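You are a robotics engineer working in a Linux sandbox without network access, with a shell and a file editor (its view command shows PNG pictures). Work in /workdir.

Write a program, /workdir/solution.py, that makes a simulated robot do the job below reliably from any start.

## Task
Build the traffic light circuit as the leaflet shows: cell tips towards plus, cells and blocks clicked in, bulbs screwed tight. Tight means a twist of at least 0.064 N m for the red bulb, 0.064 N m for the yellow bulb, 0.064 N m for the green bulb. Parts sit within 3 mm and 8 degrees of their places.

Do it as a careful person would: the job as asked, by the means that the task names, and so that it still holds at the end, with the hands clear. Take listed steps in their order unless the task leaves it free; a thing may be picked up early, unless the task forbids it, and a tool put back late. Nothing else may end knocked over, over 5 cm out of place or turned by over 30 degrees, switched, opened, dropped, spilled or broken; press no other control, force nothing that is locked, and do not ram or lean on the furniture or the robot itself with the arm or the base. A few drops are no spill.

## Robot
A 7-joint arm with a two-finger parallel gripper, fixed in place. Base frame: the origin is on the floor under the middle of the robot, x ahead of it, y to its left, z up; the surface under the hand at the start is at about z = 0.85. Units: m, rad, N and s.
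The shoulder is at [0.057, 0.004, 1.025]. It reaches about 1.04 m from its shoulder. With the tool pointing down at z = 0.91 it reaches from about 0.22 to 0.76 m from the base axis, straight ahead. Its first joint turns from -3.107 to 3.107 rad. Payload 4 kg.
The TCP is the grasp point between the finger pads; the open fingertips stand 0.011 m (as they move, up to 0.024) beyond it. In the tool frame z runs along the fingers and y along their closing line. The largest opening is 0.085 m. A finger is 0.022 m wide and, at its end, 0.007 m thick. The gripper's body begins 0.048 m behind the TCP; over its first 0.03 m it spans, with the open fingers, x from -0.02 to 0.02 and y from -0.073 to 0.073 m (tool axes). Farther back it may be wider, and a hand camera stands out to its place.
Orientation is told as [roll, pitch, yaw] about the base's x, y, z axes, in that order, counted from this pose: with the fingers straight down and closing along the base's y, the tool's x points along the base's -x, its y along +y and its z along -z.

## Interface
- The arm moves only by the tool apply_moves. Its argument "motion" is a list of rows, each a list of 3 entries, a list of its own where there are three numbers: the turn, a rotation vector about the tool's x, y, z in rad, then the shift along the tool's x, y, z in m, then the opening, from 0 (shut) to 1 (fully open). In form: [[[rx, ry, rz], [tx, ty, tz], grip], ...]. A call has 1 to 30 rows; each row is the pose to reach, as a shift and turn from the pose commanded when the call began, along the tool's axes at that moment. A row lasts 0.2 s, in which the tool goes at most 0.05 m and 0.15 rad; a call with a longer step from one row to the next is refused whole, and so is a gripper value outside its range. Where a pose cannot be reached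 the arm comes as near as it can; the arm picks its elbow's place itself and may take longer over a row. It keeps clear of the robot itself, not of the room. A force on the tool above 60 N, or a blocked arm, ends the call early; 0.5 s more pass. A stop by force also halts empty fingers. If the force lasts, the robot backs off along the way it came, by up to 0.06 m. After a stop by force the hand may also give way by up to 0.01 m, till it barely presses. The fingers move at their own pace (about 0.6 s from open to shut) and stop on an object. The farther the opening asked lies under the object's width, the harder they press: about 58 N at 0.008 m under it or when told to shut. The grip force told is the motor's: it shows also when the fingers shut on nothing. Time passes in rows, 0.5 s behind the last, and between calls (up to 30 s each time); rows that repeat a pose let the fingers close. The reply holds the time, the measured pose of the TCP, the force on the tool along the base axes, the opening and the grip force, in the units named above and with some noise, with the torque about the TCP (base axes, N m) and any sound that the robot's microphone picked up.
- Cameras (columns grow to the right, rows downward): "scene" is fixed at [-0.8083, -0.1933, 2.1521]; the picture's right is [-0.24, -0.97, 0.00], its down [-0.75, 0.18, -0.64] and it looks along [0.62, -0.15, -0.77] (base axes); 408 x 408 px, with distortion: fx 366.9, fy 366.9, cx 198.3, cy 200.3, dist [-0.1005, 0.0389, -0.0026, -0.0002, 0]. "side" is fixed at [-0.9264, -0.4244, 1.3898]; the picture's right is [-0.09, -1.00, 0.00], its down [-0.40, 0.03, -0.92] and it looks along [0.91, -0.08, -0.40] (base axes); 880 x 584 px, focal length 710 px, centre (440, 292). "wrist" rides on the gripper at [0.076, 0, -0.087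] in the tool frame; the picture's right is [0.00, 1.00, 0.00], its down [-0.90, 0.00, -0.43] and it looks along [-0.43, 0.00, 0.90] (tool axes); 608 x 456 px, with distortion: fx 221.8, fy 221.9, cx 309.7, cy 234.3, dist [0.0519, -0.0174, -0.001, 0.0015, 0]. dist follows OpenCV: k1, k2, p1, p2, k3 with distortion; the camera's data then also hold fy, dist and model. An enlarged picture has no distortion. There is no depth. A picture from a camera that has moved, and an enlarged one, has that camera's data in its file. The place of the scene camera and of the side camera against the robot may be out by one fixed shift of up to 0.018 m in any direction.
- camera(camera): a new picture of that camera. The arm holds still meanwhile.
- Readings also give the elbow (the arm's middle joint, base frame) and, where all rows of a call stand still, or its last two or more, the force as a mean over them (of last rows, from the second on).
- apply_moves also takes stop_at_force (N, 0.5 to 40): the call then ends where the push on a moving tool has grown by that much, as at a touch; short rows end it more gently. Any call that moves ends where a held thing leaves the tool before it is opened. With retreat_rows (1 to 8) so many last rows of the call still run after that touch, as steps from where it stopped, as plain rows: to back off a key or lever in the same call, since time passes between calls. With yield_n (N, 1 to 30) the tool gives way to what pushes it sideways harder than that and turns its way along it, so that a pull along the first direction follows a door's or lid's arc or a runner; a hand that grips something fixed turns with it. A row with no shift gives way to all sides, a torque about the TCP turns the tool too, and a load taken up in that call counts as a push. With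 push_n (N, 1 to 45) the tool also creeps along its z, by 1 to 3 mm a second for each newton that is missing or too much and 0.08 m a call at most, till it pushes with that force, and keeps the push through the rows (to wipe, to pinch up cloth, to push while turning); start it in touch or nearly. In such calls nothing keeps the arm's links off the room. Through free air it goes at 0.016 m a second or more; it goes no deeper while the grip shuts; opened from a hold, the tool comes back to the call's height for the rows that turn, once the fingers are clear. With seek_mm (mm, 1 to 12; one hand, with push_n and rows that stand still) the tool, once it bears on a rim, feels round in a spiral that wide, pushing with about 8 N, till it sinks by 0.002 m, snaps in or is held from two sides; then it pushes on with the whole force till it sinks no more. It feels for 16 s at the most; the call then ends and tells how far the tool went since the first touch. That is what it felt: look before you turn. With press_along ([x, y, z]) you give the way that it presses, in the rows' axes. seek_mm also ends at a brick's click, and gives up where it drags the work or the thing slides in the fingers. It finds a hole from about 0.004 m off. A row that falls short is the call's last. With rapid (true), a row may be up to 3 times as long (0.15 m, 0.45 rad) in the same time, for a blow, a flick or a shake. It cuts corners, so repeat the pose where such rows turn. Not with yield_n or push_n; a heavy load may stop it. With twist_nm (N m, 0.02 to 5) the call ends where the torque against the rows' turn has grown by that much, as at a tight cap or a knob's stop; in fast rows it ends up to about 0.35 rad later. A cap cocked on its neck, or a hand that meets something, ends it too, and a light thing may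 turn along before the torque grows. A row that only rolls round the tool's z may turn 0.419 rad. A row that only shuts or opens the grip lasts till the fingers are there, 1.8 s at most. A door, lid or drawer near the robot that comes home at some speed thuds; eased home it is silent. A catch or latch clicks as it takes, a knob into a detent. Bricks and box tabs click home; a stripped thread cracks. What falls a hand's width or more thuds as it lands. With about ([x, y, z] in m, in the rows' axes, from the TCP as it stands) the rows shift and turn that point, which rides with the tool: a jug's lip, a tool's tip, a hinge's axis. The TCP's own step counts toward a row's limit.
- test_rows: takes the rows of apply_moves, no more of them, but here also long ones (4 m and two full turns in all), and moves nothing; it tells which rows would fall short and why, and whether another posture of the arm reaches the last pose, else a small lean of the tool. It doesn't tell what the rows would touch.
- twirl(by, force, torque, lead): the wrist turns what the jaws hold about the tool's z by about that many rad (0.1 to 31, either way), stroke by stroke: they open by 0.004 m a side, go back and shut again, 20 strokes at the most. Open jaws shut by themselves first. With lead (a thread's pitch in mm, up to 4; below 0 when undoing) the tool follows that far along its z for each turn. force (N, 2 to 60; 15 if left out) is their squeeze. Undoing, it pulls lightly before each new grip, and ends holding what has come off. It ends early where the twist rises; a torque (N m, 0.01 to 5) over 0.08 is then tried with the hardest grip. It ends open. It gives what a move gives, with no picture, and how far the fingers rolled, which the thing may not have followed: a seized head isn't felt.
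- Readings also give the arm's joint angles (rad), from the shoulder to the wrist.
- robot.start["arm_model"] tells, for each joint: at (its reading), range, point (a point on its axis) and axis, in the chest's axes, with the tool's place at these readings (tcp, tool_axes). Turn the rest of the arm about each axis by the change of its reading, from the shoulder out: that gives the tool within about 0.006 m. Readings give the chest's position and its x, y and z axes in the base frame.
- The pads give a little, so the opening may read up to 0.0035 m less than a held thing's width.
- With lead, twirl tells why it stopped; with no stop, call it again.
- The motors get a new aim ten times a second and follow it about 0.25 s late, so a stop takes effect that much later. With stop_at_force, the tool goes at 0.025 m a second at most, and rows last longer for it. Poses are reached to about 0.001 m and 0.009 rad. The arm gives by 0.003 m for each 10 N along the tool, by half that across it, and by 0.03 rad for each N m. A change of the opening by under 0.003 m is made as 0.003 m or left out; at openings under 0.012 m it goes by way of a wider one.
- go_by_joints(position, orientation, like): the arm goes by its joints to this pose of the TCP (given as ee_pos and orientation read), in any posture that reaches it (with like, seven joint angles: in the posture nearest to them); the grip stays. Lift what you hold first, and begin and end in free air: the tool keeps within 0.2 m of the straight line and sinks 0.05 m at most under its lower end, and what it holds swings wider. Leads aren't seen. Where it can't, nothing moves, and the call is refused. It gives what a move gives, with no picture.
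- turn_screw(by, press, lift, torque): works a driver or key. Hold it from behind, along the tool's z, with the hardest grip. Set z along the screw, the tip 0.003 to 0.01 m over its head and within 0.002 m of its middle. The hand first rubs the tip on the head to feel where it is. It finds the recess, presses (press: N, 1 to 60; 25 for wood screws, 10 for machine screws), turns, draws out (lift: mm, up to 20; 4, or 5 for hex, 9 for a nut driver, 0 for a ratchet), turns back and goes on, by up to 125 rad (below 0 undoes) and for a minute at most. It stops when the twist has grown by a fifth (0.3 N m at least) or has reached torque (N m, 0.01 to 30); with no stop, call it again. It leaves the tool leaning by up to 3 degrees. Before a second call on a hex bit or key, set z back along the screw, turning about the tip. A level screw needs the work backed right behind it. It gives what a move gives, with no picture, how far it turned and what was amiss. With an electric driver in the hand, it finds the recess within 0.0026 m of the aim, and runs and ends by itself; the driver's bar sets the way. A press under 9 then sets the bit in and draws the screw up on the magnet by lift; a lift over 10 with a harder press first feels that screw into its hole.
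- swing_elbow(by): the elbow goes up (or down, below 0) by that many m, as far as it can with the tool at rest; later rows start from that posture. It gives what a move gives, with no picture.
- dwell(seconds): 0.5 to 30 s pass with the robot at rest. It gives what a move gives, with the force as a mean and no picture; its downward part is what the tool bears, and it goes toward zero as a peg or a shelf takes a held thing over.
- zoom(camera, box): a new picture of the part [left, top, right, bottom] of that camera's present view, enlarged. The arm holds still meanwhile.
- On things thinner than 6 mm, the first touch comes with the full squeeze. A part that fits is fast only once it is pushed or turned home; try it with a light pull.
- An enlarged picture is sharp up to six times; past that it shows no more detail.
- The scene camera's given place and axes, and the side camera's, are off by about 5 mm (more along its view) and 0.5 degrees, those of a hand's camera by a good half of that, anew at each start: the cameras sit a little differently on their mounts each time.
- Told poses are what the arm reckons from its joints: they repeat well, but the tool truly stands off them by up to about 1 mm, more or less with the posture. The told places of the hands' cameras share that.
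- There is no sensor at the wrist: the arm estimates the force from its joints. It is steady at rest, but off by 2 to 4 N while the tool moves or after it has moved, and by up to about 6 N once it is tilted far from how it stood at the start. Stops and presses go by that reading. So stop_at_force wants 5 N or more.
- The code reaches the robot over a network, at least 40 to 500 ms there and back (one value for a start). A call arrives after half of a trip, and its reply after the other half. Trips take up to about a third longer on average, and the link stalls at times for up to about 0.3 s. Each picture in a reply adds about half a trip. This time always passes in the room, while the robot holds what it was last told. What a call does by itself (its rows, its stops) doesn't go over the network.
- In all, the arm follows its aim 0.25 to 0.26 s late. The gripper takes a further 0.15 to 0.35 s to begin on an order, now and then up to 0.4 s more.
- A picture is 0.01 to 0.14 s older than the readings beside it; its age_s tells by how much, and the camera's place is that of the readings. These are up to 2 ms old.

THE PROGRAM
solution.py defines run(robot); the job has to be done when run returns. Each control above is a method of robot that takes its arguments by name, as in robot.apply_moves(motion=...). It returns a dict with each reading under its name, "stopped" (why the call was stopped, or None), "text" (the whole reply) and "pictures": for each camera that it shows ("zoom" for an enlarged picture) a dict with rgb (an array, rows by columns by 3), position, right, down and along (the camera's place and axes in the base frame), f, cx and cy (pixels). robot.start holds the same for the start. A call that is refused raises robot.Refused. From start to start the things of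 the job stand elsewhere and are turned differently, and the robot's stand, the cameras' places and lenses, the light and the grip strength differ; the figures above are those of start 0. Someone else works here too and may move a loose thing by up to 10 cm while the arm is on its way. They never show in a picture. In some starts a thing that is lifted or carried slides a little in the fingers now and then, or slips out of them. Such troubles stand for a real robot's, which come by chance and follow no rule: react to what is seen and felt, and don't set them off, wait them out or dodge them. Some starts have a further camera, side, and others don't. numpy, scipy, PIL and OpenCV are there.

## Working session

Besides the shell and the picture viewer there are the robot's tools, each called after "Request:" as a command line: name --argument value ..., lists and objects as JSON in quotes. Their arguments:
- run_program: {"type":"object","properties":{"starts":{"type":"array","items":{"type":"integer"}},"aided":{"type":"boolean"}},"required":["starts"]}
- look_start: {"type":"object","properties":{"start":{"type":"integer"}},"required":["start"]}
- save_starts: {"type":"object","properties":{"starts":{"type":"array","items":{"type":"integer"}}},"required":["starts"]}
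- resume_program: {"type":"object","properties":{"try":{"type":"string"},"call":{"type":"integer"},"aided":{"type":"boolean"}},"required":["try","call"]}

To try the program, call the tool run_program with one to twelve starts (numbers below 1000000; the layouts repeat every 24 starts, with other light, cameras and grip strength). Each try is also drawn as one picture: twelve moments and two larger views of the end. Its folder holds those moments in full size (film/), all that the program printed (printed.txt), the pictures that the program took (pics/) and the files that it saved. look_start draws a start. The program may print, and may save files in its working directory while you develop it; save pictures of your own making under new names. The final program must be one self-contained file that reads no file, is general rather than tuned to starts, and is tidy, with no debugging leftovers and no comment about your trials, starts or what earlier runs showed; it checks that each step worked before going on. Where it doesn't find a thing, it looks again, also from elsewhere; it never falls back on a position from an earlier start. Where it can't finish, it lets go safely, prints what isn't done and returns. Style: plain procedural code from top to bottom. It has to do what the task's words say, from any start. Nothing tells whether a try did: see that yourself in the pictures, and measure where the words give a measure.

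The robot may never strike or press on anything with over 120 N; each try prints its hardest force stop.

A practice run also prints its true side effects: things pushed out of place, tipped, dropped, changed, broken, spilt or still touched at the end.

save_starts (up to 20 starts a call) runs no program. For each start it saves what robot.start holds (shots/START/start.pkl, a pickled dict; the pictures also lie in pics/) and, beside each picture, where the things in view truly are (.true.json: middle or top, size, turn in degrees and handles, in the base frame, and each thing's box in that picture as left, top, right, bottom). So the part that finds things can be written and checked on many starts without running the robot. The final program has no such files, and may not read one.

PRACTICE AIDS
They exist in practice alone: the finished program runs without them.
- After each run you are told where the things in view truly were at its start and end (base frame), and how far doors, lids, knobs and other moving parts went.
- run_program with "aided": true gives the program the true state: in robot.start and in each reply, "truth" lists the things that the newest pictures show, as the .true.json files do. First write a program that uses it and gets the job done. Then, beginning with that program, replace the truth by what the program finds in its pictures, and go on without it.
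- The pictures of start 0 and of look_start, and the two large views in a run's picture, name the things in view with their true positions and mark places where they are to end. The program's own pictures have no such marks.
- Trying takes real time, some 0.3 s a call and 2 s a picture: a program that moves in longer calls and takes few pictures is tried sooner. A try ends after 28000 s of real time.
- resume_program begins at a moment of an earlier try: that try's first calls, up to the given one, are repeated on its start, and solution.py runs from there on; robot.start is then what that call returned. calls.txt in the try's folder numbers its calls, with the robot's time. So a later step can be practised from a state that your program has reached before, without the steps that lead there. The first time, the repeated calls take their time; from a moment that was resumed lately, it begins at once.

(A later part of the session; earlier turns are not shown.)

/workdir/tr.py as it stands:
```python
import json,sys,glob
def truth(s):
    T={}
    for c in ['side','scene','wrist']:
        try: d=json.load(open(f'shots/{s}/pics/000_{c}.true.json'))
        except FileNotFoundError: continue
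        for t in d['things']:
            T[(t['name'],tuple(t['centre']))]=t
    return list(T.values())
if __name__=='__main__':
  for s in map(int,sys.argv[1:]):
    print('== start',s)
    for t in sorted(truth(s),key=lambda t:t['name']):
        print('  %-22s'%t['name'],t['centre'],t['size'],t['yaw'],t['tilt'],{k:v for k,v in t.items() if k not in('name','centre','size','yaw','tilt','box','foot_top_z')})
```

View /workdir/pics/side0.png

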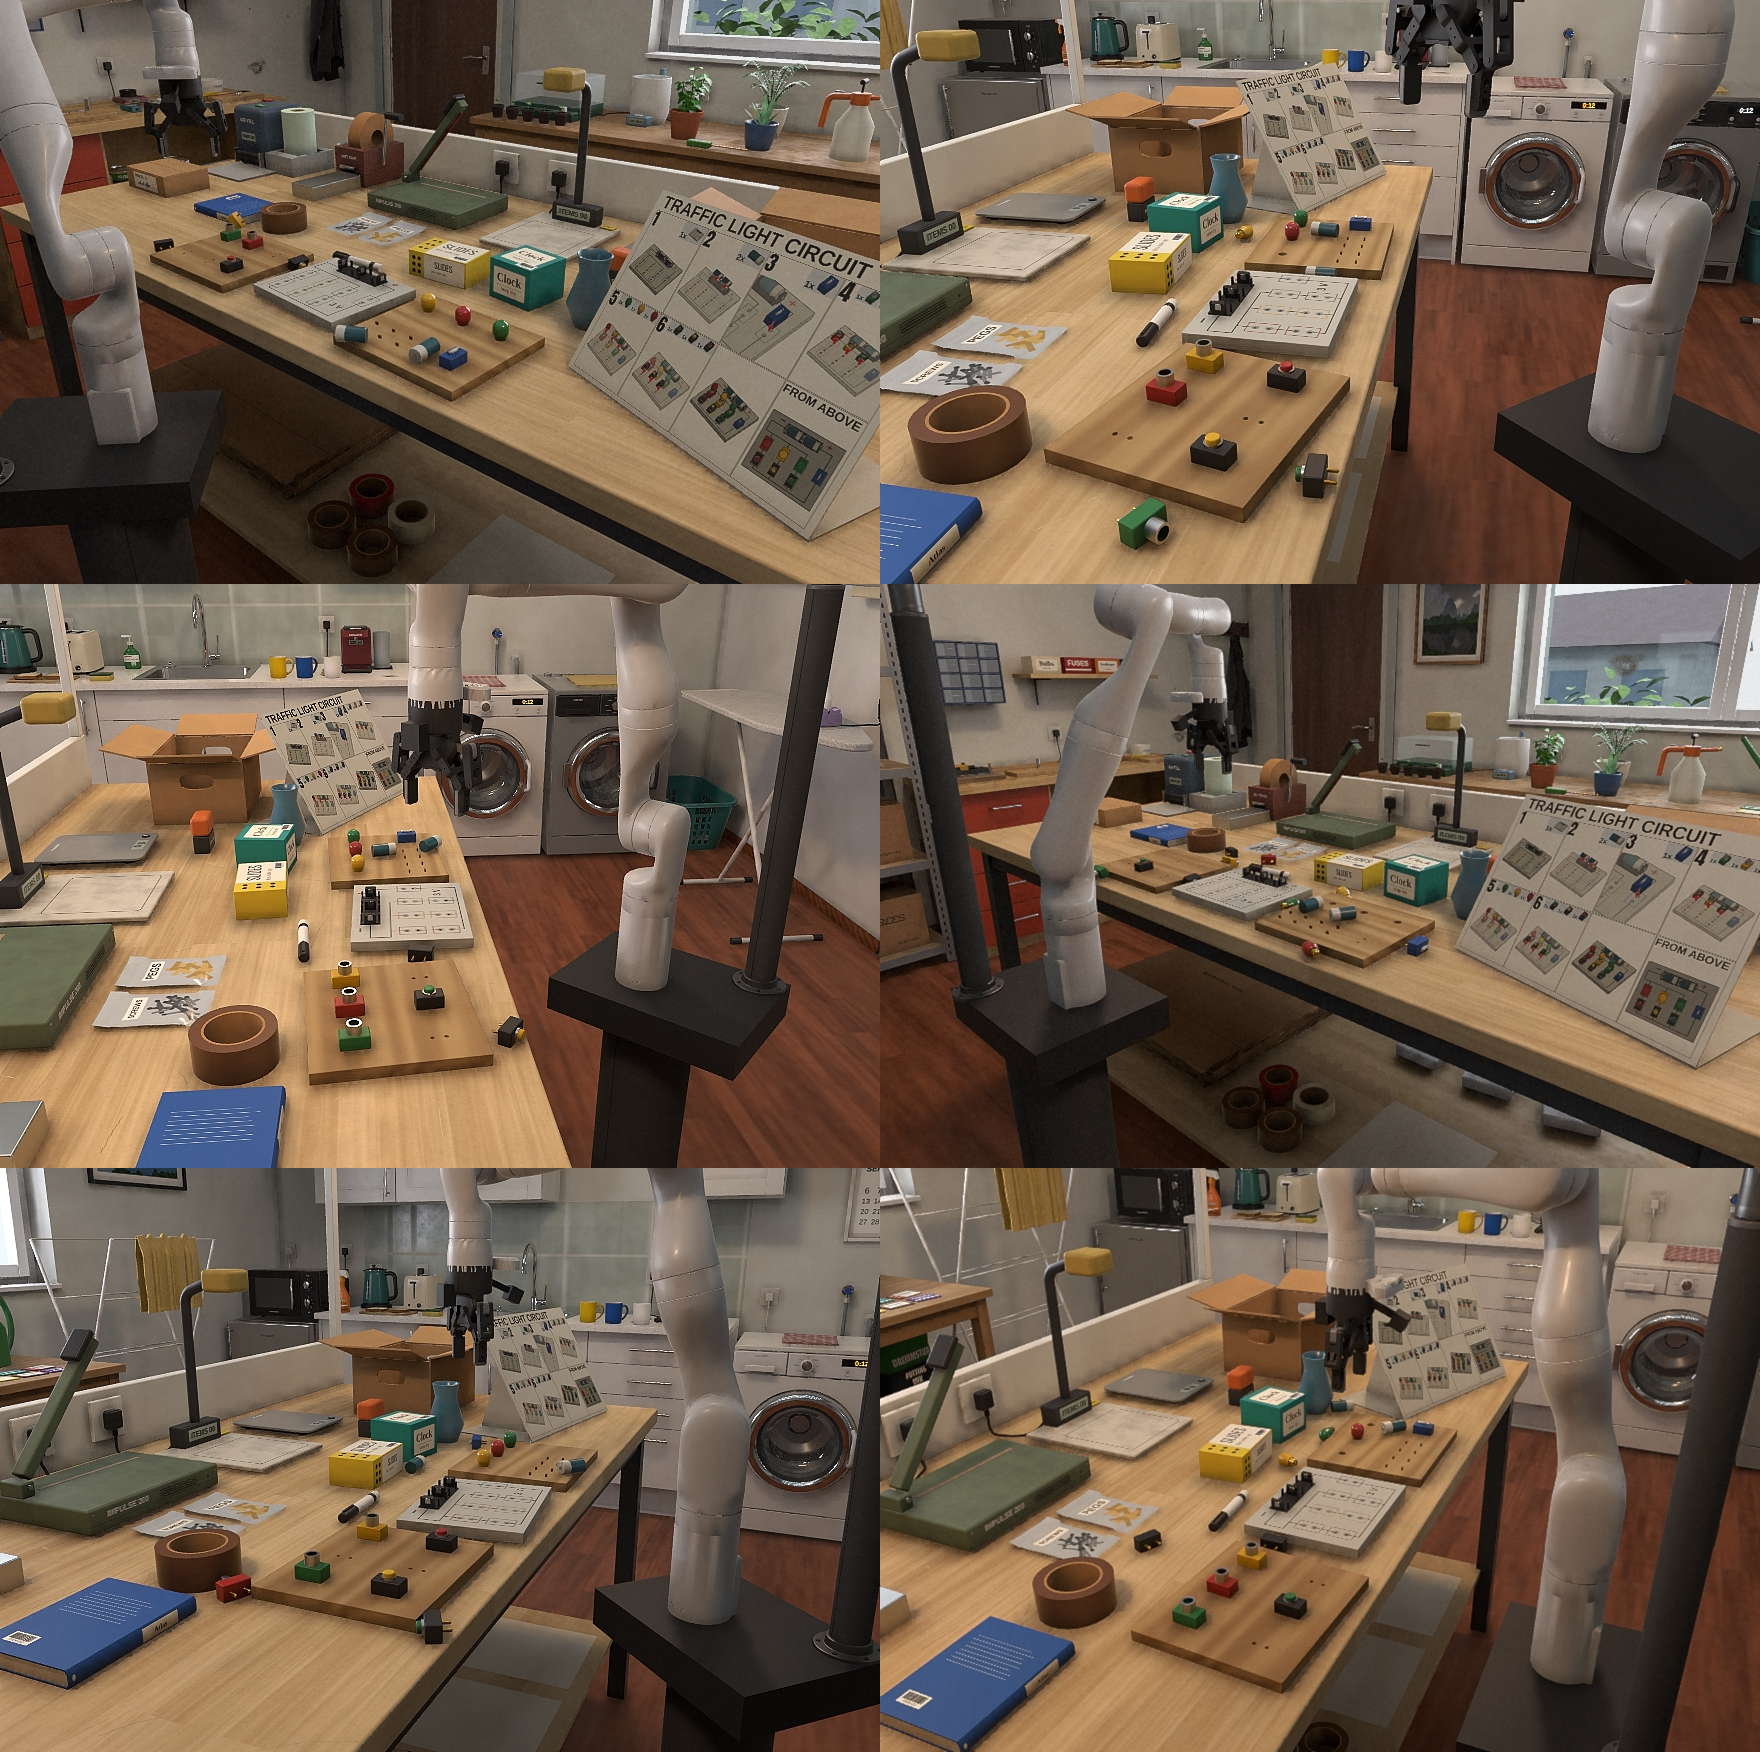

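View /workdir/pics/wrist0.png

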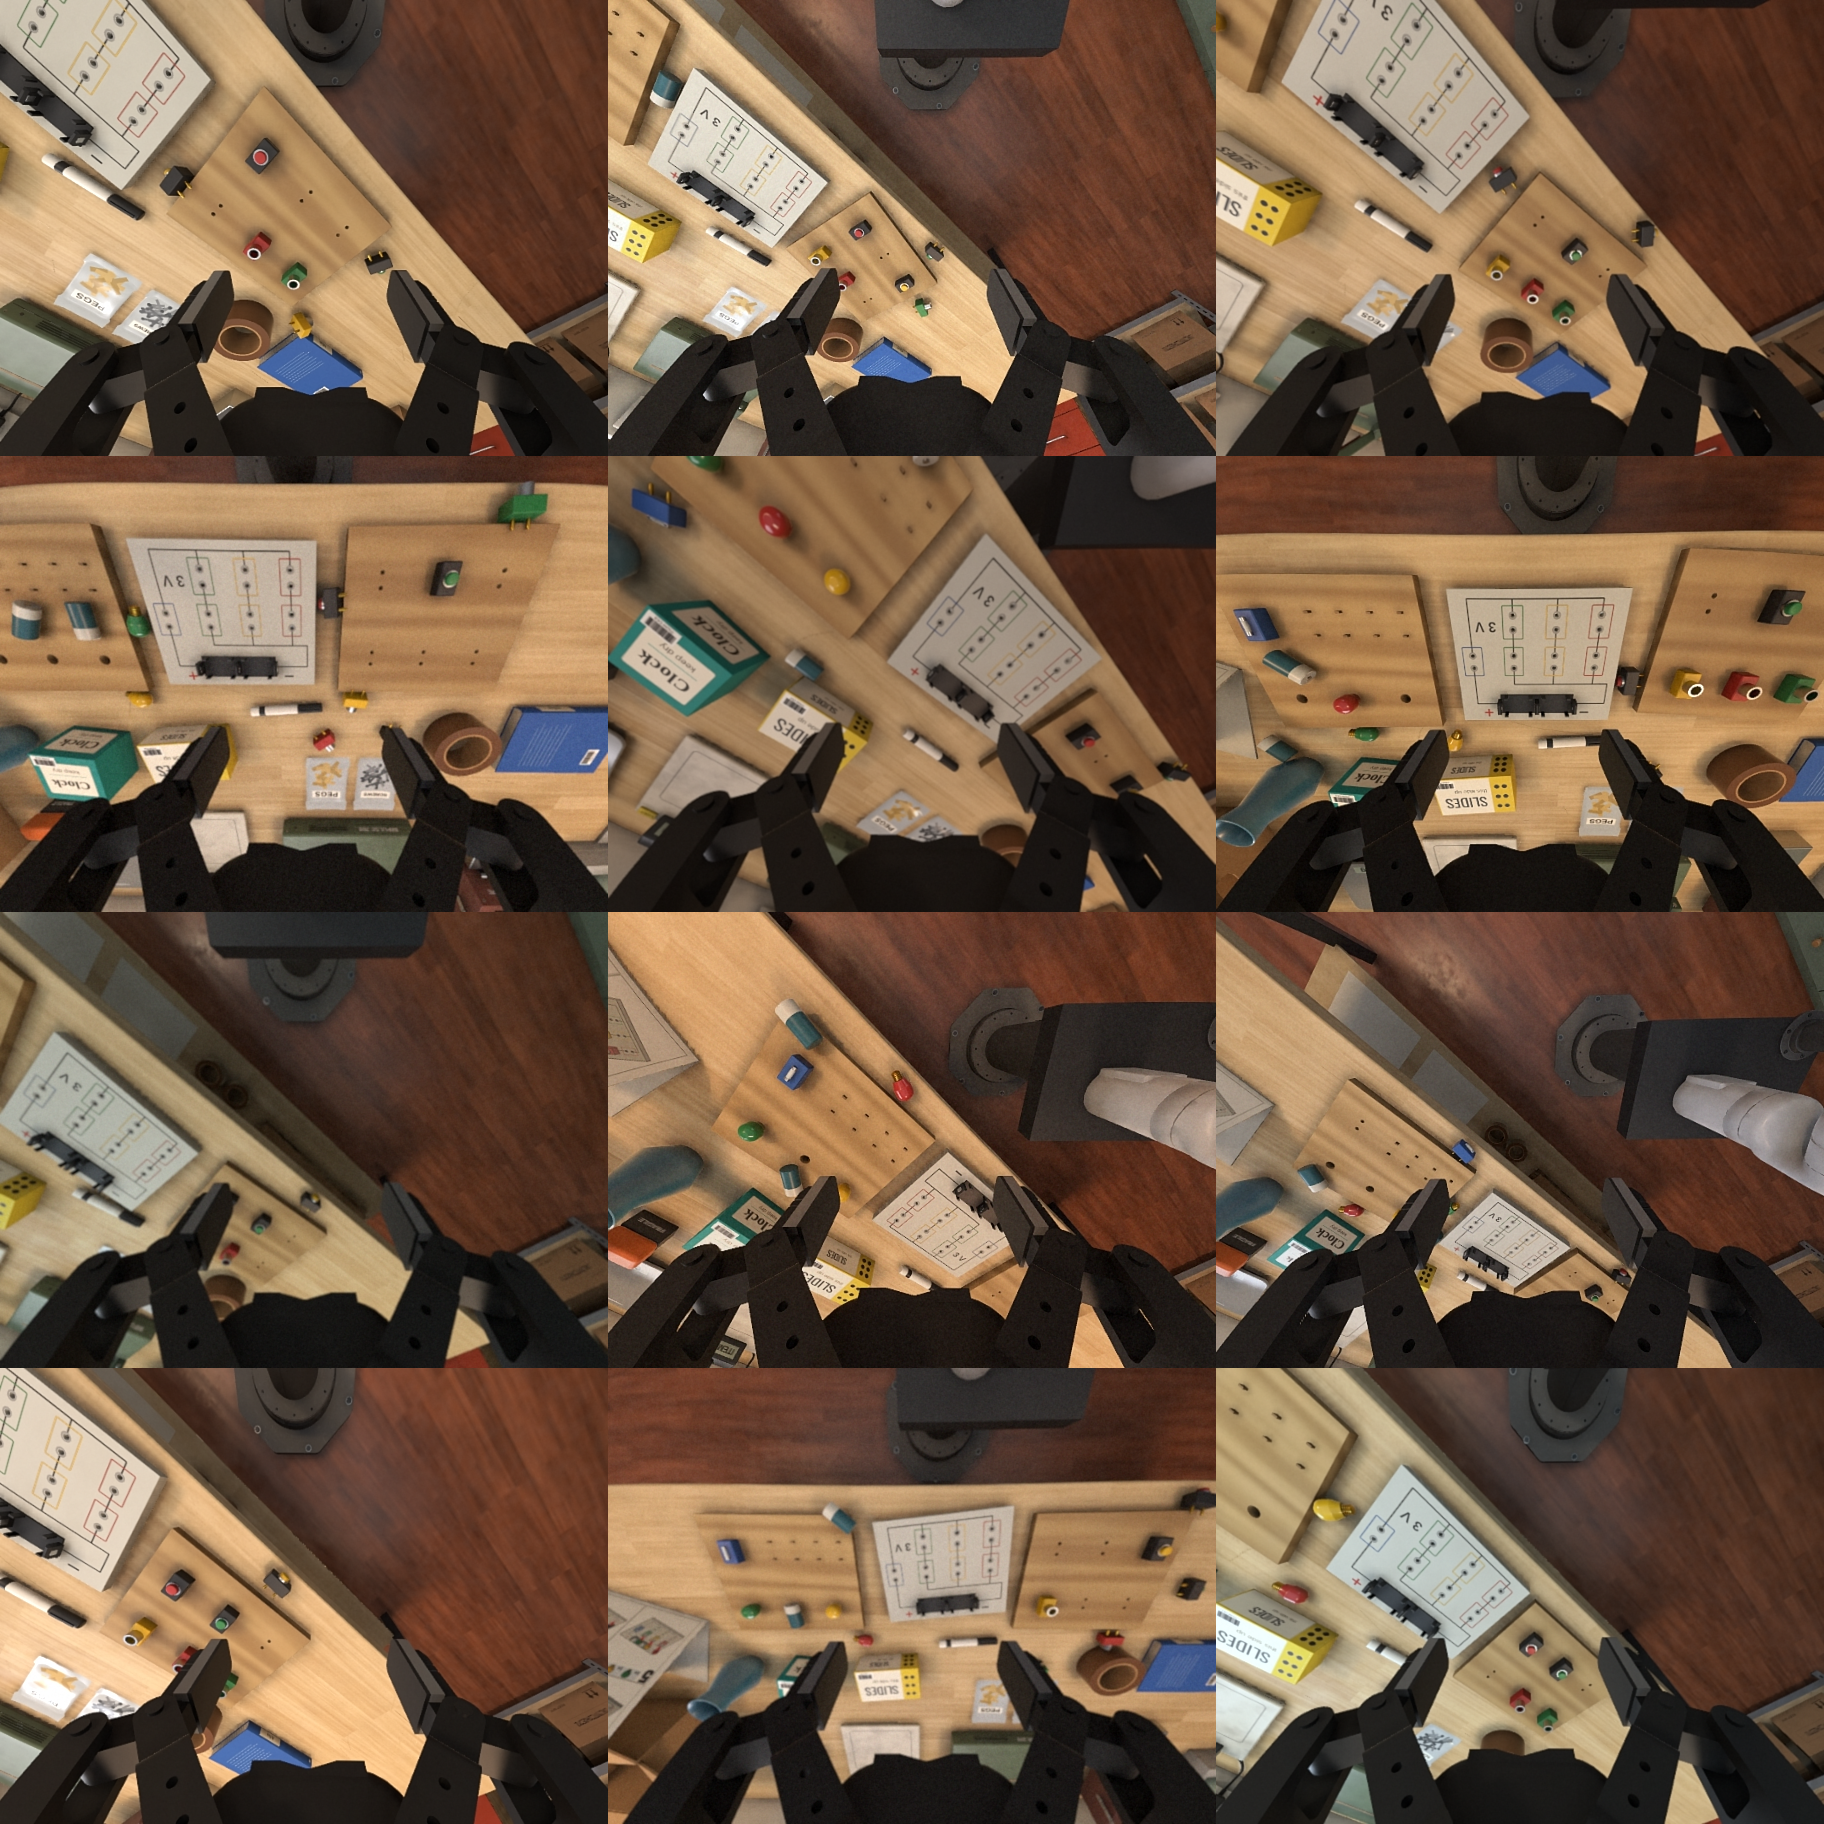

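```bash
cd /workdir; python3 - <<'E'
from tr import *
import numpy as np,pickle
for s in range(24):
    T=truth(s)
    b=[t for t in T if t['name']=='circuit board'][0]
    d=pickle.load(open(f'shots/{s}/start.pkl','rb'))
    out=[]
    for t in sorted(T,key=lambda t:t['name']):
        n=t['name']
        if any(k in n for k in('holder','block','bulb','cell')) and 'board' not in n:
            ab=''.join(w[0] for w in n.split())
            if 'cell' in n: out.append('c%d'%(round((t['centre'][2]-.85)*1000)))
            elif t['tilt']>0: out.append(f"{ab}:{t['tilt']}/{round((t['centre'][2]-.85)*1000)}")
    R=max(np.hypot(*t['centre'][:2]) for t in T if any(k in t['name'] for k in('holder','block','bulb','cell')))
    r=min(np.hypot(*t['centre'][:2]) for t in T if any(k in t['name'] for k in('holder','block','bulb','cell')))
    print(s,b['centre'][:2],b['yaw'],'R %.2f-%.2f'%(r,R),d['ee_pos'],list(d['pictures']),len(out),' '.join(out))
E
cat > solution.py <<'E'
def run(robot):
    robot.zoom(camera='side', box=[560,180,880,545])
    robot.zoom(camera='side', box=[620,190,790,340])
    robot.zoom(camera='side', box=[720,240,880,400])
    robot.zoom(camera='side', box=[570,290,740,440])
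    robot.zoom(camera='side', box=[680,370,880,540])
    robot.zoom(camera='side', box=[240,230,420,350])
    robot.zoom(camera='wrist', box=[0,0,228,200])
    robot.zoom(camera='wrist', box=[140,130,300,250])
E
```

```text
0 [0.306, -0.324] -139.0 R 0.37-0.73 [0.4567, -0.0547, 1.0997] ['scene', 'wrist', 'side'] 5 gbb:90/12 c31 c31 ybh:126/21 ybb:111/15
1 [0.375, -0.375] -135.0 R 0.51-0.75 [0.3723, -0.054, 1.1984] ['scene', 'wrist', 'side'] 5 gbh:90/12 gbb:90/12 c31 c13 yb:96/14
2 [0.315, -0.329] -136.0 R 0.47-0.68 [0.4244, -0.1775, 1.1219] ['scene', 'wrist', 'side'] 4 rbb:90/12 c31 c31 ybb:90/12
3 [0.43, -0.05] -90.0 R 0.41-0.67 [0.4562, 0.0597, 1.124] ['scene', 'wrist', 'side'] 11 fb:90/12 gb:96/14 gbh:106/16 rb:96/14 rbh:90/12 rbb:110/15 c31 c31 yb:73/12 ybh:105/16 ybb:90/12
4 [0.319, -0.246] -129.0 R 0.36-0.74 [0.2929, -0.3539, 1.0978] ['scene', 'wrist', 'side'] 5 fb:90/12 gbb:90/12 rbh:90/12 c13 c31
5 [0.48, -0.1] -90.0 R 0.45-0.85 [0.454, -0.1185, 1.0983] ['scene', 'wrist', 'side'] 6 gb:96/14 rbb:90/12 c31 c13 yb:96/14 ybb:90/12
6 [0.446, -0.314] -141.0 R 0.54-0.78 [0.3748, 0.0309, 1.1266] ['scene', 'wrist', 'side'] 4 gbh:104/15 c31 c31 ybb:90/12
7 [0.279, -0.306] 47.0 R 0.38-0.69 [0.0344, -0.3747, 1.1031] ['scene', 'wrist', 'side'] 8 gbb:90/12 rb:96/14 rbh:106/16 rbb:90/12 c31 c31 ybh:104/15 ybb:90/12
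8 [0.377, -0.426] -133.0 R 0.51-0.80 [0.0123, -0.3765, 1.1557] ['scene', 'wrist', 'side'] 9 fb:90/12 gb:96/14 rb:96/14 rbh:104/15 rbb:107/15 c31 c13 ybh:106/16 ybb:90/12
9 [0.36, -0.277] -131.0 R 0.42-0.70 [0.4561, 0.0583, 1.0959] ['scene', 'wrist', 'side'] 6 gb:73/12 rb:96/14 c13 c31 yb:96/14 ybb:90/12
10 [0.413, -0.042] -84.0 R 0.39-0.69 [0.3653, -0.0903, 1.1877] ['scene', 'wrist', 'side'] 7 gbh:90/12 gbb:90/12 rb:96/14 rbh:90/12 rbb:109/15 c31 c31
11 [0.474, -0.309] -137.0 R 0.51-0.85 [0.4301, -0.1637, 1.1134] ['scene', 'wrist', 'side'] 7 gb:96/14 rb:96/14 c31 c31 yb:73/12 ybh:90/12 ybb:90/12
12 [0.361, -0.279] -140.0 R 0.44-0.68 [0.1097, -0.3598, 1.1026] ['scene', 'wrist', 'side'] 8 fb:90/12 gb:96/14 gbb:108/15 rb:96/14 rbh:90/12 rbb:99/14 c31 c31
13 [0.364, -0.289] -137.0 R 0.39-0.83 [0.4408, -0.1302, 1.1173] ['scene', 'wrist', 'side'] 9 gbh:90/12 gbb:90/12 rb:96/14 rbh:49/16 rbb:90/12 c13 c25 yb:96/14 ybh:90/12
14 [0.493, -0.112] -95.0 R 0.39-0.78 [0.4265, -0.1719, 1.1023] ['scene', 'wrist', 'side'] 6 gbb:107/15 rb:96/14 rbh:90/12 c24 c31 ybb:90/12
15 [0.285, -0.354] -142.0 R 0.46-0.74 [0.4262, -0.0592, 1.1352] ['scene', 'wrist', 'side'] 6 gb:96/14 gbh:126/21 rb:96/14 rbb:90/12 c31 c31
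16 [0.445, -0.375] -135.0 R 0.52-0.84 [0.2307, -0.3979, 1.0939] ['scene', 'wrist', 'side'] 7 gb:96/14 gbb:108/15 rbh:105/15 c13 c31 yb:96/14 ybh:51/16
17 [0.434, -0.275] -142.0 R 0.41-0.72 [0.3159, -0.2042, 1.2032] ['scene', 'wrist', 'side'] 7 gb:96/14 gbh:106/16 gbb:90/12 rb:96/14 c31 c31 ybh:106/16
18 [0.343, -0.284] -138.0 R 0.35-0.77 [0.3766, -0.0084, 1.1593] ['scene', 'wrist', 'side'] 8 gbh:90/12 gbb:90/12 rb:96/14 rbb:90/12 c31 c31 yb:96/14 ybb:108/15
19 [0.389, -0.369] -142.0 R 0.56-0.78 [0.2891, -0.2408, 1.1912] ['scene', 'wrist', 'side'] 6 gbh:90/12 rbh:106/16 rbb:109/15 c31 c31 ybb:90/12
20 [0.368, -0.274] -137.0 R 0.38-0.70 [0.339, -0.1632, 1.195] ['scene', 'wrist', 'side'] 8 fb:111/16 gb:96/14 rb:96/14 rbh:106/16 c31 c31 yb:73/12 ybb:90/12
21 [0.452, -0.116] -87.0 R 0.44-0.77 [0.4974, 0.1877, 1.1306] ['scene', 'wrist', 'side'] 8 gb:96/14 gbb:90/12 rbh:104/15 c31 c31 yb:96/14 ybh:104/15 ybb:107/15
22 [0.48, -0.1] -90.0 R 0.37-0.75 [0.3445, 0.1519, 1.1551] ['scene', 'wrist', 'side'] 7 gbh:90/12 rbh:90/12 rbb:108/15 c31 c31 yb:96/14 ybh:90/12
23 [0.304, -0.304] -135.0 R 0.29-0.67 [0.1492, -0.3455, 1.1688] ['scene', 'wrist', 'side'] 9 gbh:90/12 rb:96/14 rbh:52/16 rbb:108/15 c31 c13 yb:96/14 ybh:51/16 ybb:90/12
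```

Request:
run_program --starts '[0]' --aided true

```text
start 0: the program ran to its end; ended at 2 s after 8 calls; force stops 0; side effects: none; picture: runs/003_start0/film.png
truly, at the start (base frame, m): circuit board middle [0.306, -0.324, 0.871], turned -139.0 degrees; round cell middle [0.084, -0.362, 0.881], turned 77.0 degrees; round cell middle [0.019, -0.475, 0.881], turned 138.0 degrees; fuse block middle [-0.005, -0.517, 0.875], turned -138.0 degrees; red bulb holder middle [0.548, -0.138, 0.879], turned -135.0 degrees; yellow bulb holder middle [0.725, -0.072, 0.871], turned 161.0 degrees; green bulb holder middle [0.605, -0.081, 0.879], turned -135.0 degrees; red bulb middle [0.132, -0.548, 0.877], turned -138.0 degrees; yellow bulb middle [0.191, -0.494, 0.877], turned -138.0 degrees; green bulb middle [0.073, -0.602, 0.877], turned -138.0 degrees; red button block middle [0.414, -0.117, 0.876], turned -135.0 degrees; yellow button block middle [0.451, -0.243, 0.865], turned -135.0 degrees; green button block middle [0.588, 0.062, 0.862], turned -158.0 degrees; plug block board middle [0.509, -0.099, 0.859], turned -135.0 degrees; parcel tape roll middle [0.735, -0.184, 0.874], turned 45.0 degrees; board marker middle [0.463, -0.364, 0.859], turned 49.0 degrees
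truly, at the end (base frame, m): circuit board middle [0.306, -0.324, 0.871], turned -139.0 degrees; round cell middle [0.084, -0.362, 0.881], turned 77.0 degrees; round cell middle [0.019, -0.475, 0.881], turned 138.0 degrees; fuse block middle [-0.005, -0.517, 0.875], turned -138.0 degrees; red bulb holder middle [0.548, -0.138, 0.879], turned -135.0 degrees; yellow bulb holder middle [0.725, -0.072, 0.871], turned 161.0 degrees; green bulb holder middle [0.605, -0.081, 0.879], turned -135.0 degrees; red bulb middle [0.132, -0.548, 0.877], turned -138.0 degrees; yellow bulb middle [0.191, -0.494, 0.877], turned -138.0 degrees; green bulb middle [0.073, -0.602, 0.877], turned -138.0 degrees; red button block middle [0.414, -0.117, 0.876], turned -135.0 degrees; yellow button block middle [0.451, -0.243, 0.865], turned -135.0 degrees; green button block middle [0.588, 0.062, 0.862], turned -158.0 degrees; plug block board middle [0.509, -0.099, 0.859], turned -135.0 degrees; parcel tape roll middle [0.735, -0.184, 0.874], turned 45.0 degrees; board marker middle [0.463, -0.364, 0.859], turned 49.0 degrees
```

```bash
cd /workdir; ls -R runs/003_start0; cat runs/003_start0/calls.txt; cat runs/003_start0/pics/*zoom.json | head -c 1500; python3 -c "
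from PIL import Image;import glob
for f in sorted(glob.glob('runs/003_start0/pics/*.png')): print(f,Image.open(f).size)"
```

```text
runs/003_start0:
calls.txt
film
film.png
pics
printed.txt
solution.py

runs/003_start0/film:
00_0s.png
01_0s.png
02_0s.png
03_0s.png
04_0s.png
05_0s.png
06_2s.png
07_2s.png
08_2s.png
09_2s.png
10_2s.png
11_2s.png

runs/003_start0/pics:
000_scene.json
000_scene.png
000_side.json
000_side.png
000_wrist.json
000_wrist.png
001_zoom.json
001_zoom.png
002_zoom.json
002_zoom.png
003_zoom.json
003_zoom.png
004_zoom.json
004_zoom.png
005_zoom.json
005_zoom.png
006_zoom.json
006_zoom.png
007_zoom.json
007_zoom.png
008_zoom.json
008_zoom.png
1 0.1 s zoom
2 0.3 s zoom
3 0.6 s zoom
4 1.0 s zoom
5 1.3 s zoom
6 1.6 s zoom
7 1.8 s zoom
8 2.0 s zoom
{"position": [-0.9264, -0.4244, 1.3898], "right": [-0.0851, -0.9964, 0.0], "down": [-0.3977, 0.034, -0.9169], "along": [0.9136, -0.078, -0.3991], "f": 1135.8, "cx": 176.0, "cy": 179.2, "age_s": 0.075}{"position": [-0.9264, -0.4244, 1.3898], "right": [-0.0851, -0.9964, 0.0], "down": [-0.3977, 0.034, -0.9169], "along": [0.9136, -0.078, -0.3991], "f": 2763.7, "cx": -591.7, "cy": 397.1, "age_s": 0.115}{"position": [-0.9264, -0.4244, 1.3898], "right": [-0.0851, -0.9964, 0.0], "down": [-0.3977, 0.034, -0.9169], "along": [0.9136, -0.078, -0.3991], "f": 2590.9, "cx": -726.0, "cy": 189.8, "age_s": 0.088}{"position": [-0.9264, -0.4244, 1.3898], "right": [-0.0851, -0.9964, 0.0], "down": [-0.3977, 0.034, -0.9169], "along": [0.9136, -0.078, -0.3991], "f": 2763.7, "cx": -397.1, "cy": 7.8, "age_s": 0.062}{"position": [-0.9264, -0.4244, 1.3898], "right": [-0.0851, -0.9964, 0.0], "down": [-0.3977, 0.034, -0.9169], "along": [0.9136, -0.078, -0.3991], "f": 2438.5, "cx": -631.5, "cy": -268.0, "age_s": 0.122}{"position": [-0.9264,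 -0.4244, 1.3898], "right": [-0.0851, -0.9964, 0.0], "down": [-0.3977, 0.034, -0.9169], "along": [0.9136, -0.078, -0.3991], "f": 3454.6, "cx": 975.3, "cy": 301.7, "age_s": 0.079}{"position": [0.3799, -0.0541, 1.1866], "right": [0.0007, 1.0, -0.0007], "down": [0.9025, -0.0003, 0.4307], "along": [0.4307, -0.001, -0.9025], "f": 496.3, "cx": 715.8, "cy": 527.7, "age_s": 0.038}{"position": [0.3799, -0.0541, 1.1866], "right": [0.0007, 1.0, -0.0007], "down": [0.9025, -0.0004, 0runs/003_start0/pics/000_scene.png (408, 408)
runs/003_start0/pics/000_side.png (880, 584)
runs/003_start0/pics/000_wrist.png (608, 456)
runs/003_start0/pics/001_zoom.png (880, 584)
runs/003_start0/pics/002_zoom.png (880, 584)
runs/003_start0/pics/003_zoom.png (880, 584)
runs/003_start0/pics/004_zoom.png (880, 584)
runs/003_start0/pics/005_zoom.png (880, 584)
runs/003_start0/pics/006_zoom.png (880, 584)
runs/003_start0/pics/007_zoom.png (608, 454)
runs/003_start0/pics/008_zoom.png (608, 454)
```

View /workdir/runs/003_start0/film.png

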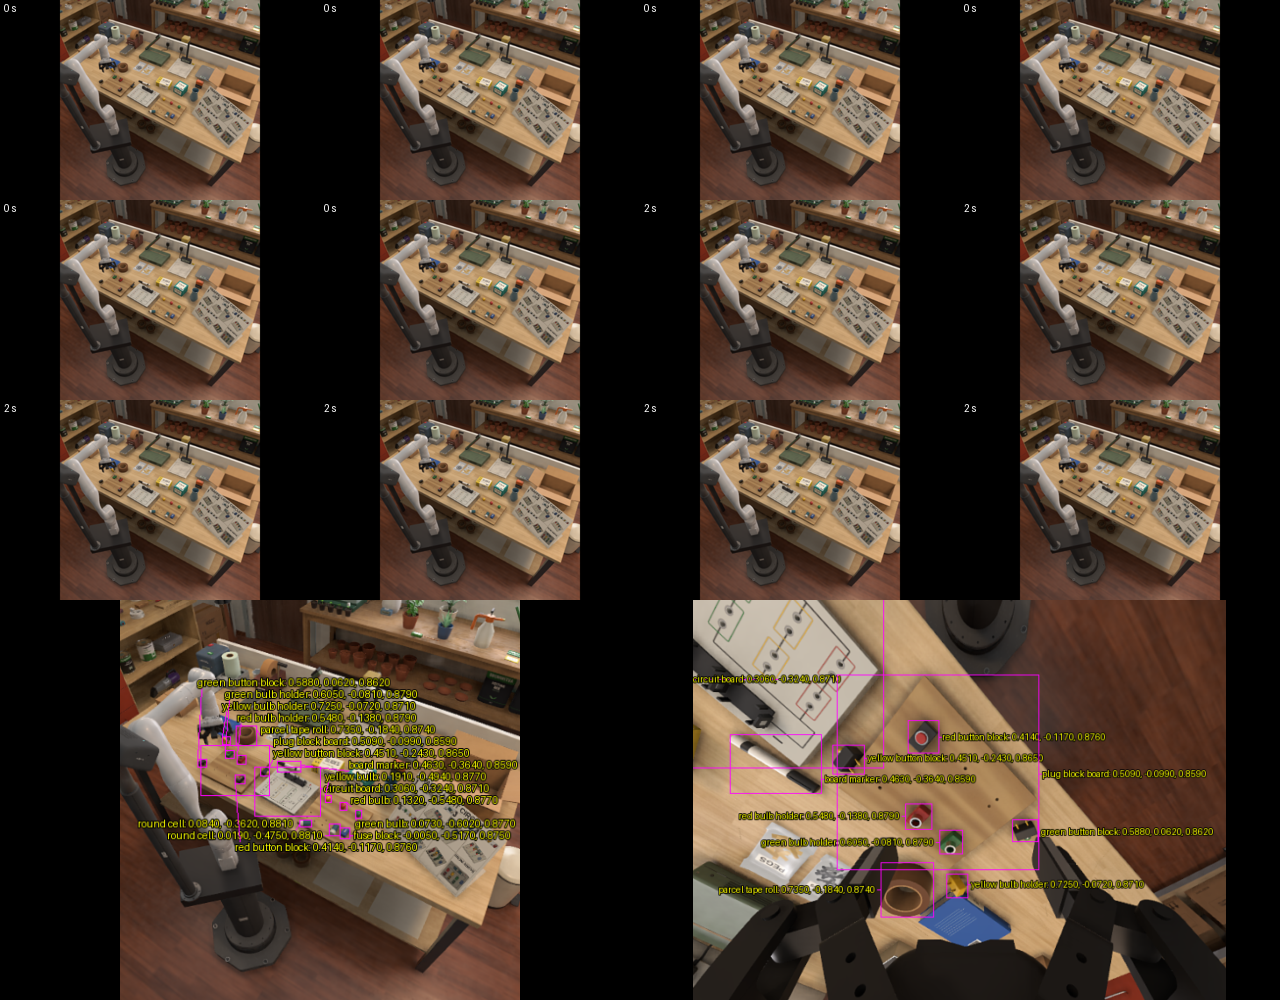

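```bash
cd /workdir; cat > mont.py <<'E'
import sys
from PIL import Image
def mont(files,out,cols=2,w=None,gain=1.0):
    ims=[Image.open(f).convert('RGB') for f in files]
    if w: ims=[i.resize((w,int(i.height*w/i.width)),Image.LANCZOS) for i in ims]
    W=max(i.width for i in ims);H=max(i.height for i in ims)
    M=Image.new('RGB',(W*cols,H*((len(ims)+cols-1)//cols)))
    for k,i in enumerate(ims): M.paste(i,((k%cols)*W,(k//cols)*H))
    if gain!=1: M=M.point(lambda v:min(255,int(v*gain)))
    M.save(out)
if __name__=='__main__':
    mont(sys.argv[4:],sys.argv[1],int(sys.argv[2]),int(sys.argv[3]) or None)
E
python3 -c "
from mont import mont
mont([f'runs/003_start0/pics/00{i}_zoom.png' for i in (2,3,4,5)],'pics/m.png',2,None,1.5)"
```

```text
(no output)
```

View /workdir/pics/m.png

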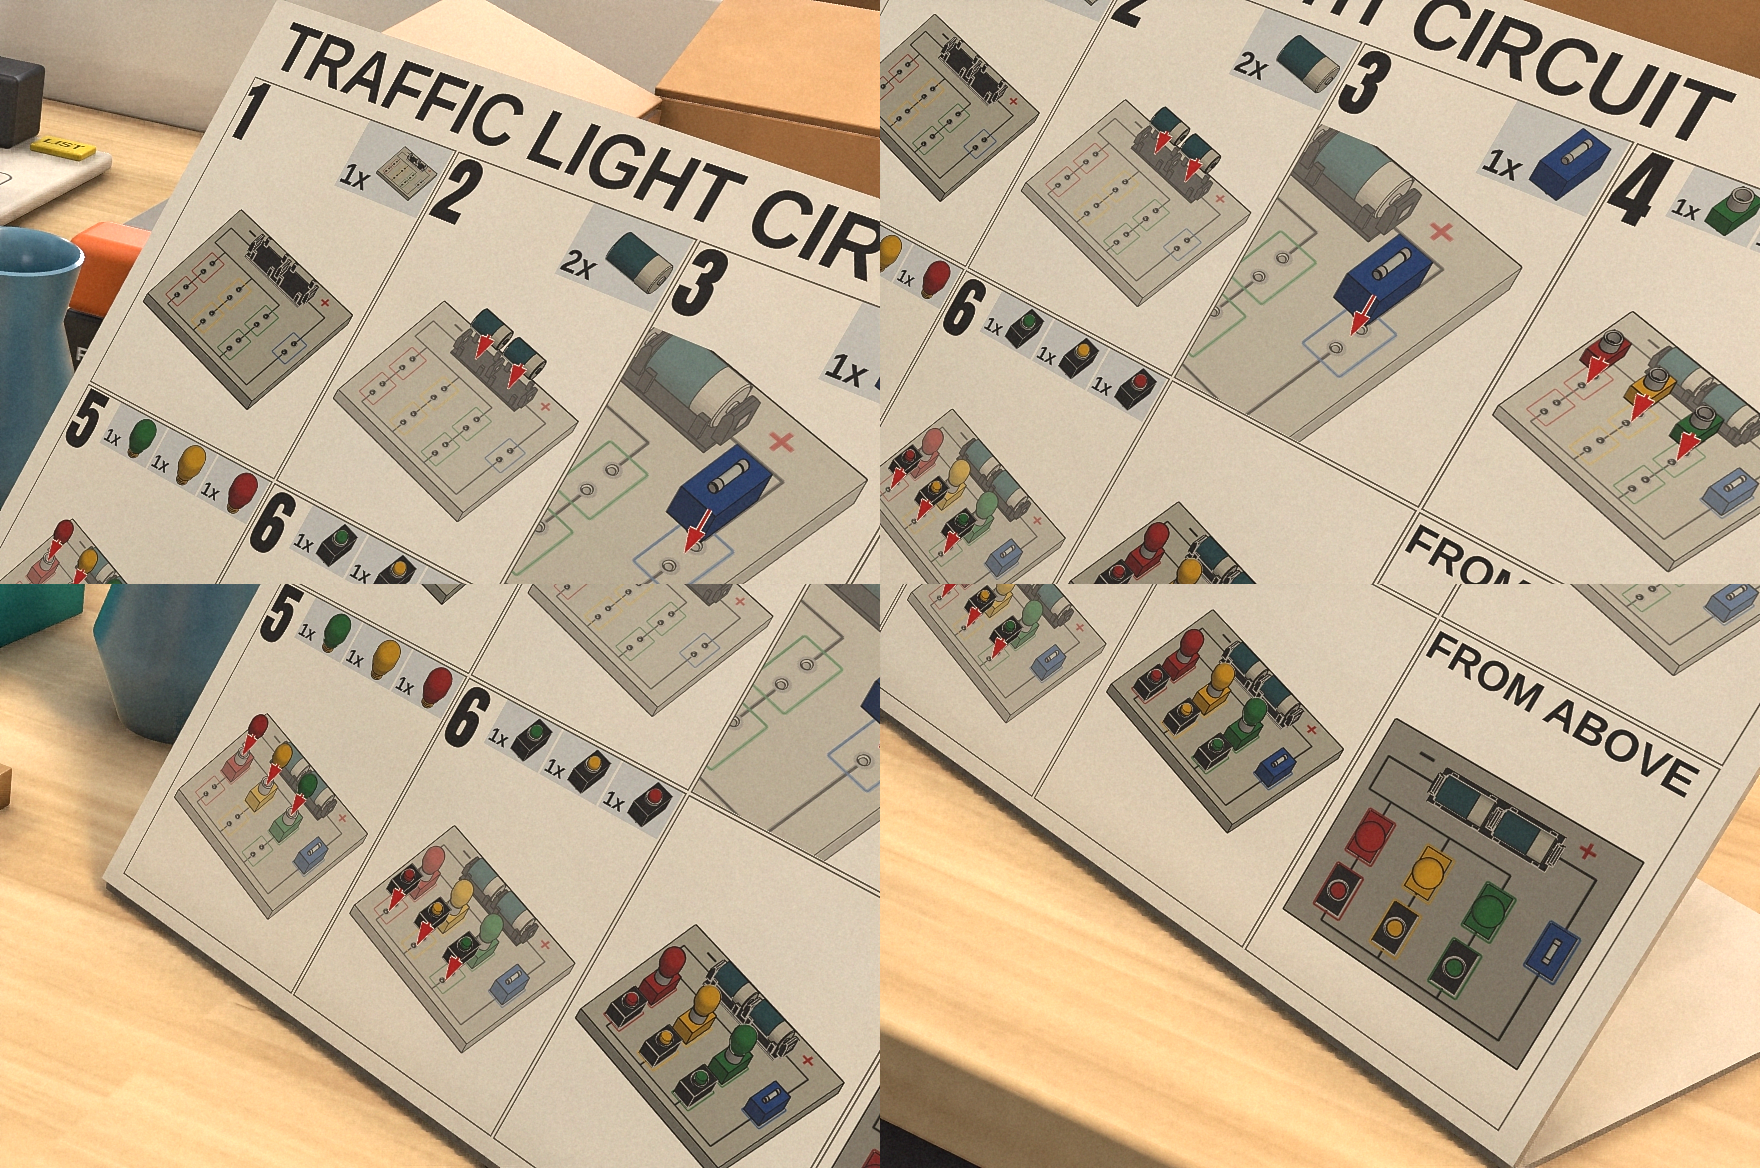

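```bash
cd /workdir
cat > solution.py <<'E'
import numpy as np, time, os, sys, pickle
from scipy.spatial.transform import Rotation as Rot
R0=np.diag([-1.,1,-1])
def rot(o): return Rot.from_euler('xyz',o).as_matrix()@R0
def ori(R): return Rot.from_matrix(R@R0.T).as_euler('xyz').tolist()
def Rz(a): return Rot.from_rotvec([0,0,a]).as_matrix()
def run(robot):
    print(os.getcwd(), os.listdir('.'), os.path.exists('/workdir/mont.py'), os.cpu_count())
    print(robot.start['truth'])
    t=time.time()
    r=robot.apply_moves(motion=[[[0,0,0.1*k],[0,0,0.005*k],1] for k in range(1,11)])
    print('apply',time.time()-t,r['text'],list(r['pictures']),list(r))
    t=time.time()
    r=robot.go_by_joints(position=[0.45,-0.15,1.0],orientation=[0.2,0.3,-0.7])
    print('gbj',time.time()-t,r['text'],list(r['pictures']))
    t=time.time()
    r=robot.camera(camera='wrist')
    print('cam',time.time()-t,r['text'],list(r['pictures']),list(r))
    p=r['pictures']['wrist']
    print(p['along'], rot([0.2,0.3,-0.7])@np.array([-0.43,0,0.9]))
    t=time.time()
    r=robot.zoom(camera='wrist',box=[250,150,350,225])
    print('zoom',time.time()-t,r['text'],list(r['pictures']),list(r),{k:v for k,v in r['pictures']['zoom'].items() if k!='rgb'})
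    t=time.time()
    r=robot.test_rows(motion=[[[0,0,0],[-0.6,0,0],1],[[0,0,0],[-0.1,0,0],1]])
    print('test',time.time()-t,r)
    t=time.time()
    r=robot.dwell(seconds=10)
    print('dwell',time.time()-t,r['text'])
    t=time.time()
    r=robot.apply_moves(motion=[[[0,0,0],[0,0,0],0]])
    print('apply',time.time()-t,r['text'],list(r['pictures']))
E
```

```text
(no output)
```

Request:
run_program --starts '[0]' --aided true

```text
start 0: the program ran to its end; ended at 34 s after 7 calls; force stops 0; side effects: none; picture: runs/004_start0/film.png
truly, at the start (base frame, m): circuit board middle [0.306, -0.324, 0.871], turned -139.0 degrees; round cell middle [0.084, -0.362, 0.881], turned 77.0 degrees; round cell middle [0.019, -0.475, 0.881], turned 138.0 degrees; fuse block middle [-0.005, -0.517, 0.875], turned -138.0 degrees; red bulb holder middle [0.548, -0.138, 0.879], turned -135.0 degrees; yellow bulb holder middle [0.725, -0.072, 0.871], turned 161.0 degrees; green bulb holder middle [0.605, -0.081, 0.879], turned -135.0 degrees; red bulb middle [0.132, -0.548, 0.877], turned -138.0 degrees; yellow bulb middle [0.191, -0.494, 0.877], turned -138.0 degrees; green bulb middle [0.073, -0.602, 0.877], turned -138.0 degrees; red button block middle [0.414, -0.117, 0.876], turned -135.0 degrees; yellow button block middle [0.451, -0.243, 0.865], turned -135.0 degrees; green button block middle [0.588, 0.062, 0.862], turned -158.0 degrees; plug block board middle [0.509, -0.099, 0.859], turned -135.0 degrees; parcel tape roll middle [0.735, -0.184, 0.874], turned 45.0 degrees; board marker middle [0.463, -0.364, 0.859], turned 49.0 degrees
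truly, at the end (base frame, m): circuit board middle [0.306, -0.324, 0.871], turned -139.0 degrees; round cell middle [0.084, -0.362, 0.881], turned 77.0 degrees; round cell middle [0.019, -0.475, 0.881], turned 138.0 degrees; fuse block middle [-0.005, -0.517, 0.875], turned -138.0 degrees; red bulb holder middle [0.548, -0.138, 0.879], turned -135.0 degrees; yellow bulb holder middle [0.725, -0.072, 0.871], turned 161.0 degrees; green bulb holder middle [0.605, -0.081, 0.879], turned -135.0 degrees; red bulb middle [0.132, -0.548, 0.877], turned -138.0 degrees; yellow bulb middle [0.191, -0.494, 0.877], turned -138.0 degrees; green bulb middle [0.073, -0.602, 0.877], turned -138.0 degrees; red button block middle [0.414, -0.117, 0.876], turned -135.0 degrees; yellow button block middle [0.451, -0.243, 0.865], turned -135.0 degrees; green button block middle [0.588, 0.062, 0.862], turned -158.0 degrees; plug block board middle [0.509, -0.099, 0.859], turned -135.0 degrees; board marker middle [0.463, -0.364, 0.859], turned 49.0 degrees; parcel tape roll middle [0.735, -0.184, 0.874], turned 45.0 degrees
, 0.04, 0.046], 'yaw': 161.0, 'tilt': 126, 'foot_top_z': [0.842, 0.901]}, {'name': 'green bulb holder', 'centre': [0.605, -0.081, 0.879], 'size': [0.024, 0.04, 0.046], 'yaw': -135.0, 'tilt': 0, 'foot_top_z': [0.856, 0.902]}, {'name': 'red bulb', 'centre': [0.132, -0.548, 0.877], 'size': [0.027, 0.027, 0.045], 'yaw': -138.0, 'tilt': 0, 'foot_top_z': [0.855, 0.9]}, {'name': 'yellow bulb', 'centre': [0.191, -0.494, 0.877], 'size': [0.027, 0.027, 0.045], 'yaw': -138.0, 'tilt': 0, 'foot_top_z': [0.855, 0.9]}, {'name': 'green bulb', 'centre': [0.073, -0.602, 0.877], 'size': [0.027, 0.027, 0.045], 'yaw': -138.0, 'tilt': 0, 'foot_top_z': [0.855, 0.9]}, {'name': 'red button block',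 'centre': [0.414, -0.117, 0.876], 'size': [0.024, 0.04, 0.041], 'yaw': -135.0, 'tilt': 0, 'foot_top_z': [0.856, 0.897]}, {'name': 'yellow button block', 'centre': [0.451, -0.243, 0.865], 'size': [0.024, 0.04, 0.041], 'yaw': -135.0, 'tilt': 111, 'foot_top_z': [0.847, 0.884]}, {'name': 'green button block', 'centre': [0.588, 0.062, 0.862], 'size': [0.024, 0.04, 0.041], 'yaw': -158.0, 'tilt': 90, 'foot_top_z': [0.85, 0.874]}, {'name': 'plug block board', 'centre': [0.509, -0.099, 0.859], 'size': [0.26, 0.23, 0.018], 'yaw': -135.0, 'tilt': 0, 'foot_top_z': [0.85, 0.868]}, {'name': 'board marker', 'centre': [0.463, -0.364, 0.859], 'size': [0.13, 0.018, 0.018], 'yaw': 49.0, 'tilt': 0, 'foot_top_z': [0.85, 0.868]}, {'name': 'parcel tape roll', 'centre': [0.735, -0.184, 0.874], 'size': [0.11, 0.105, 0.048], 'yaw': 45.0, 'tilt': 0, 'foot_top_z': [0.85, 0.898]}], 'pictures': {}}
dwell 5.2929394245147705 clock: 30.9
ee_pos: [0.4502, -0.1501, 1.0005]
orientation: [0.202, 0.299, -0.7]
wrist_force: [0.7, -1.1, 0.5]
mean force: [0.52, -1.22, 0.38]
wrist_torque: [0.13, 0.05, 0.11]
finger_gap: 0.0852
grip_force: 0.1
joint angles: [-1.094, 0.675, -0.984, 1.415, 0.225, 1.48, 2.552]
elbow: [0.1721, -0.2342, 1.3561]
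chest position: [0.0002, -0.0002, 1.0248]
chest axes: [[1.0, 0.0, 0.0], [0.0, 1.0, 0.0], [0.0, 0.0, 1.0]]
apply 1.6458642482757568 clock: 33.4
ee_pos: [0.4501, -0.1501, 1.0005]
orientation: [0.202, 0.299, -0.7]
wrist_force: [0.5, -1.4, 0.2]
mean force: [0.6, -1.2, 0.35]
wrist_torque: [0.18, 0.03, 0.11]
finger_gap: 0.0
grip_force: 47.0
joint angles: [-1.094, 0.675, -0.984, 1.415, 0.225, 1.48, 2.552]
elbow: [0.1721, -0.2342, 1.3561]
joints allow a turn about the tool's z of: [6.283, -1.222]
chest position: [0.0002, -0.0002, 1.0248]
chest axes: [[1.0, 0.0, 0.0], [0.0, 1.0, 0.0], [0.0, 0.0, 1.0]] []
```

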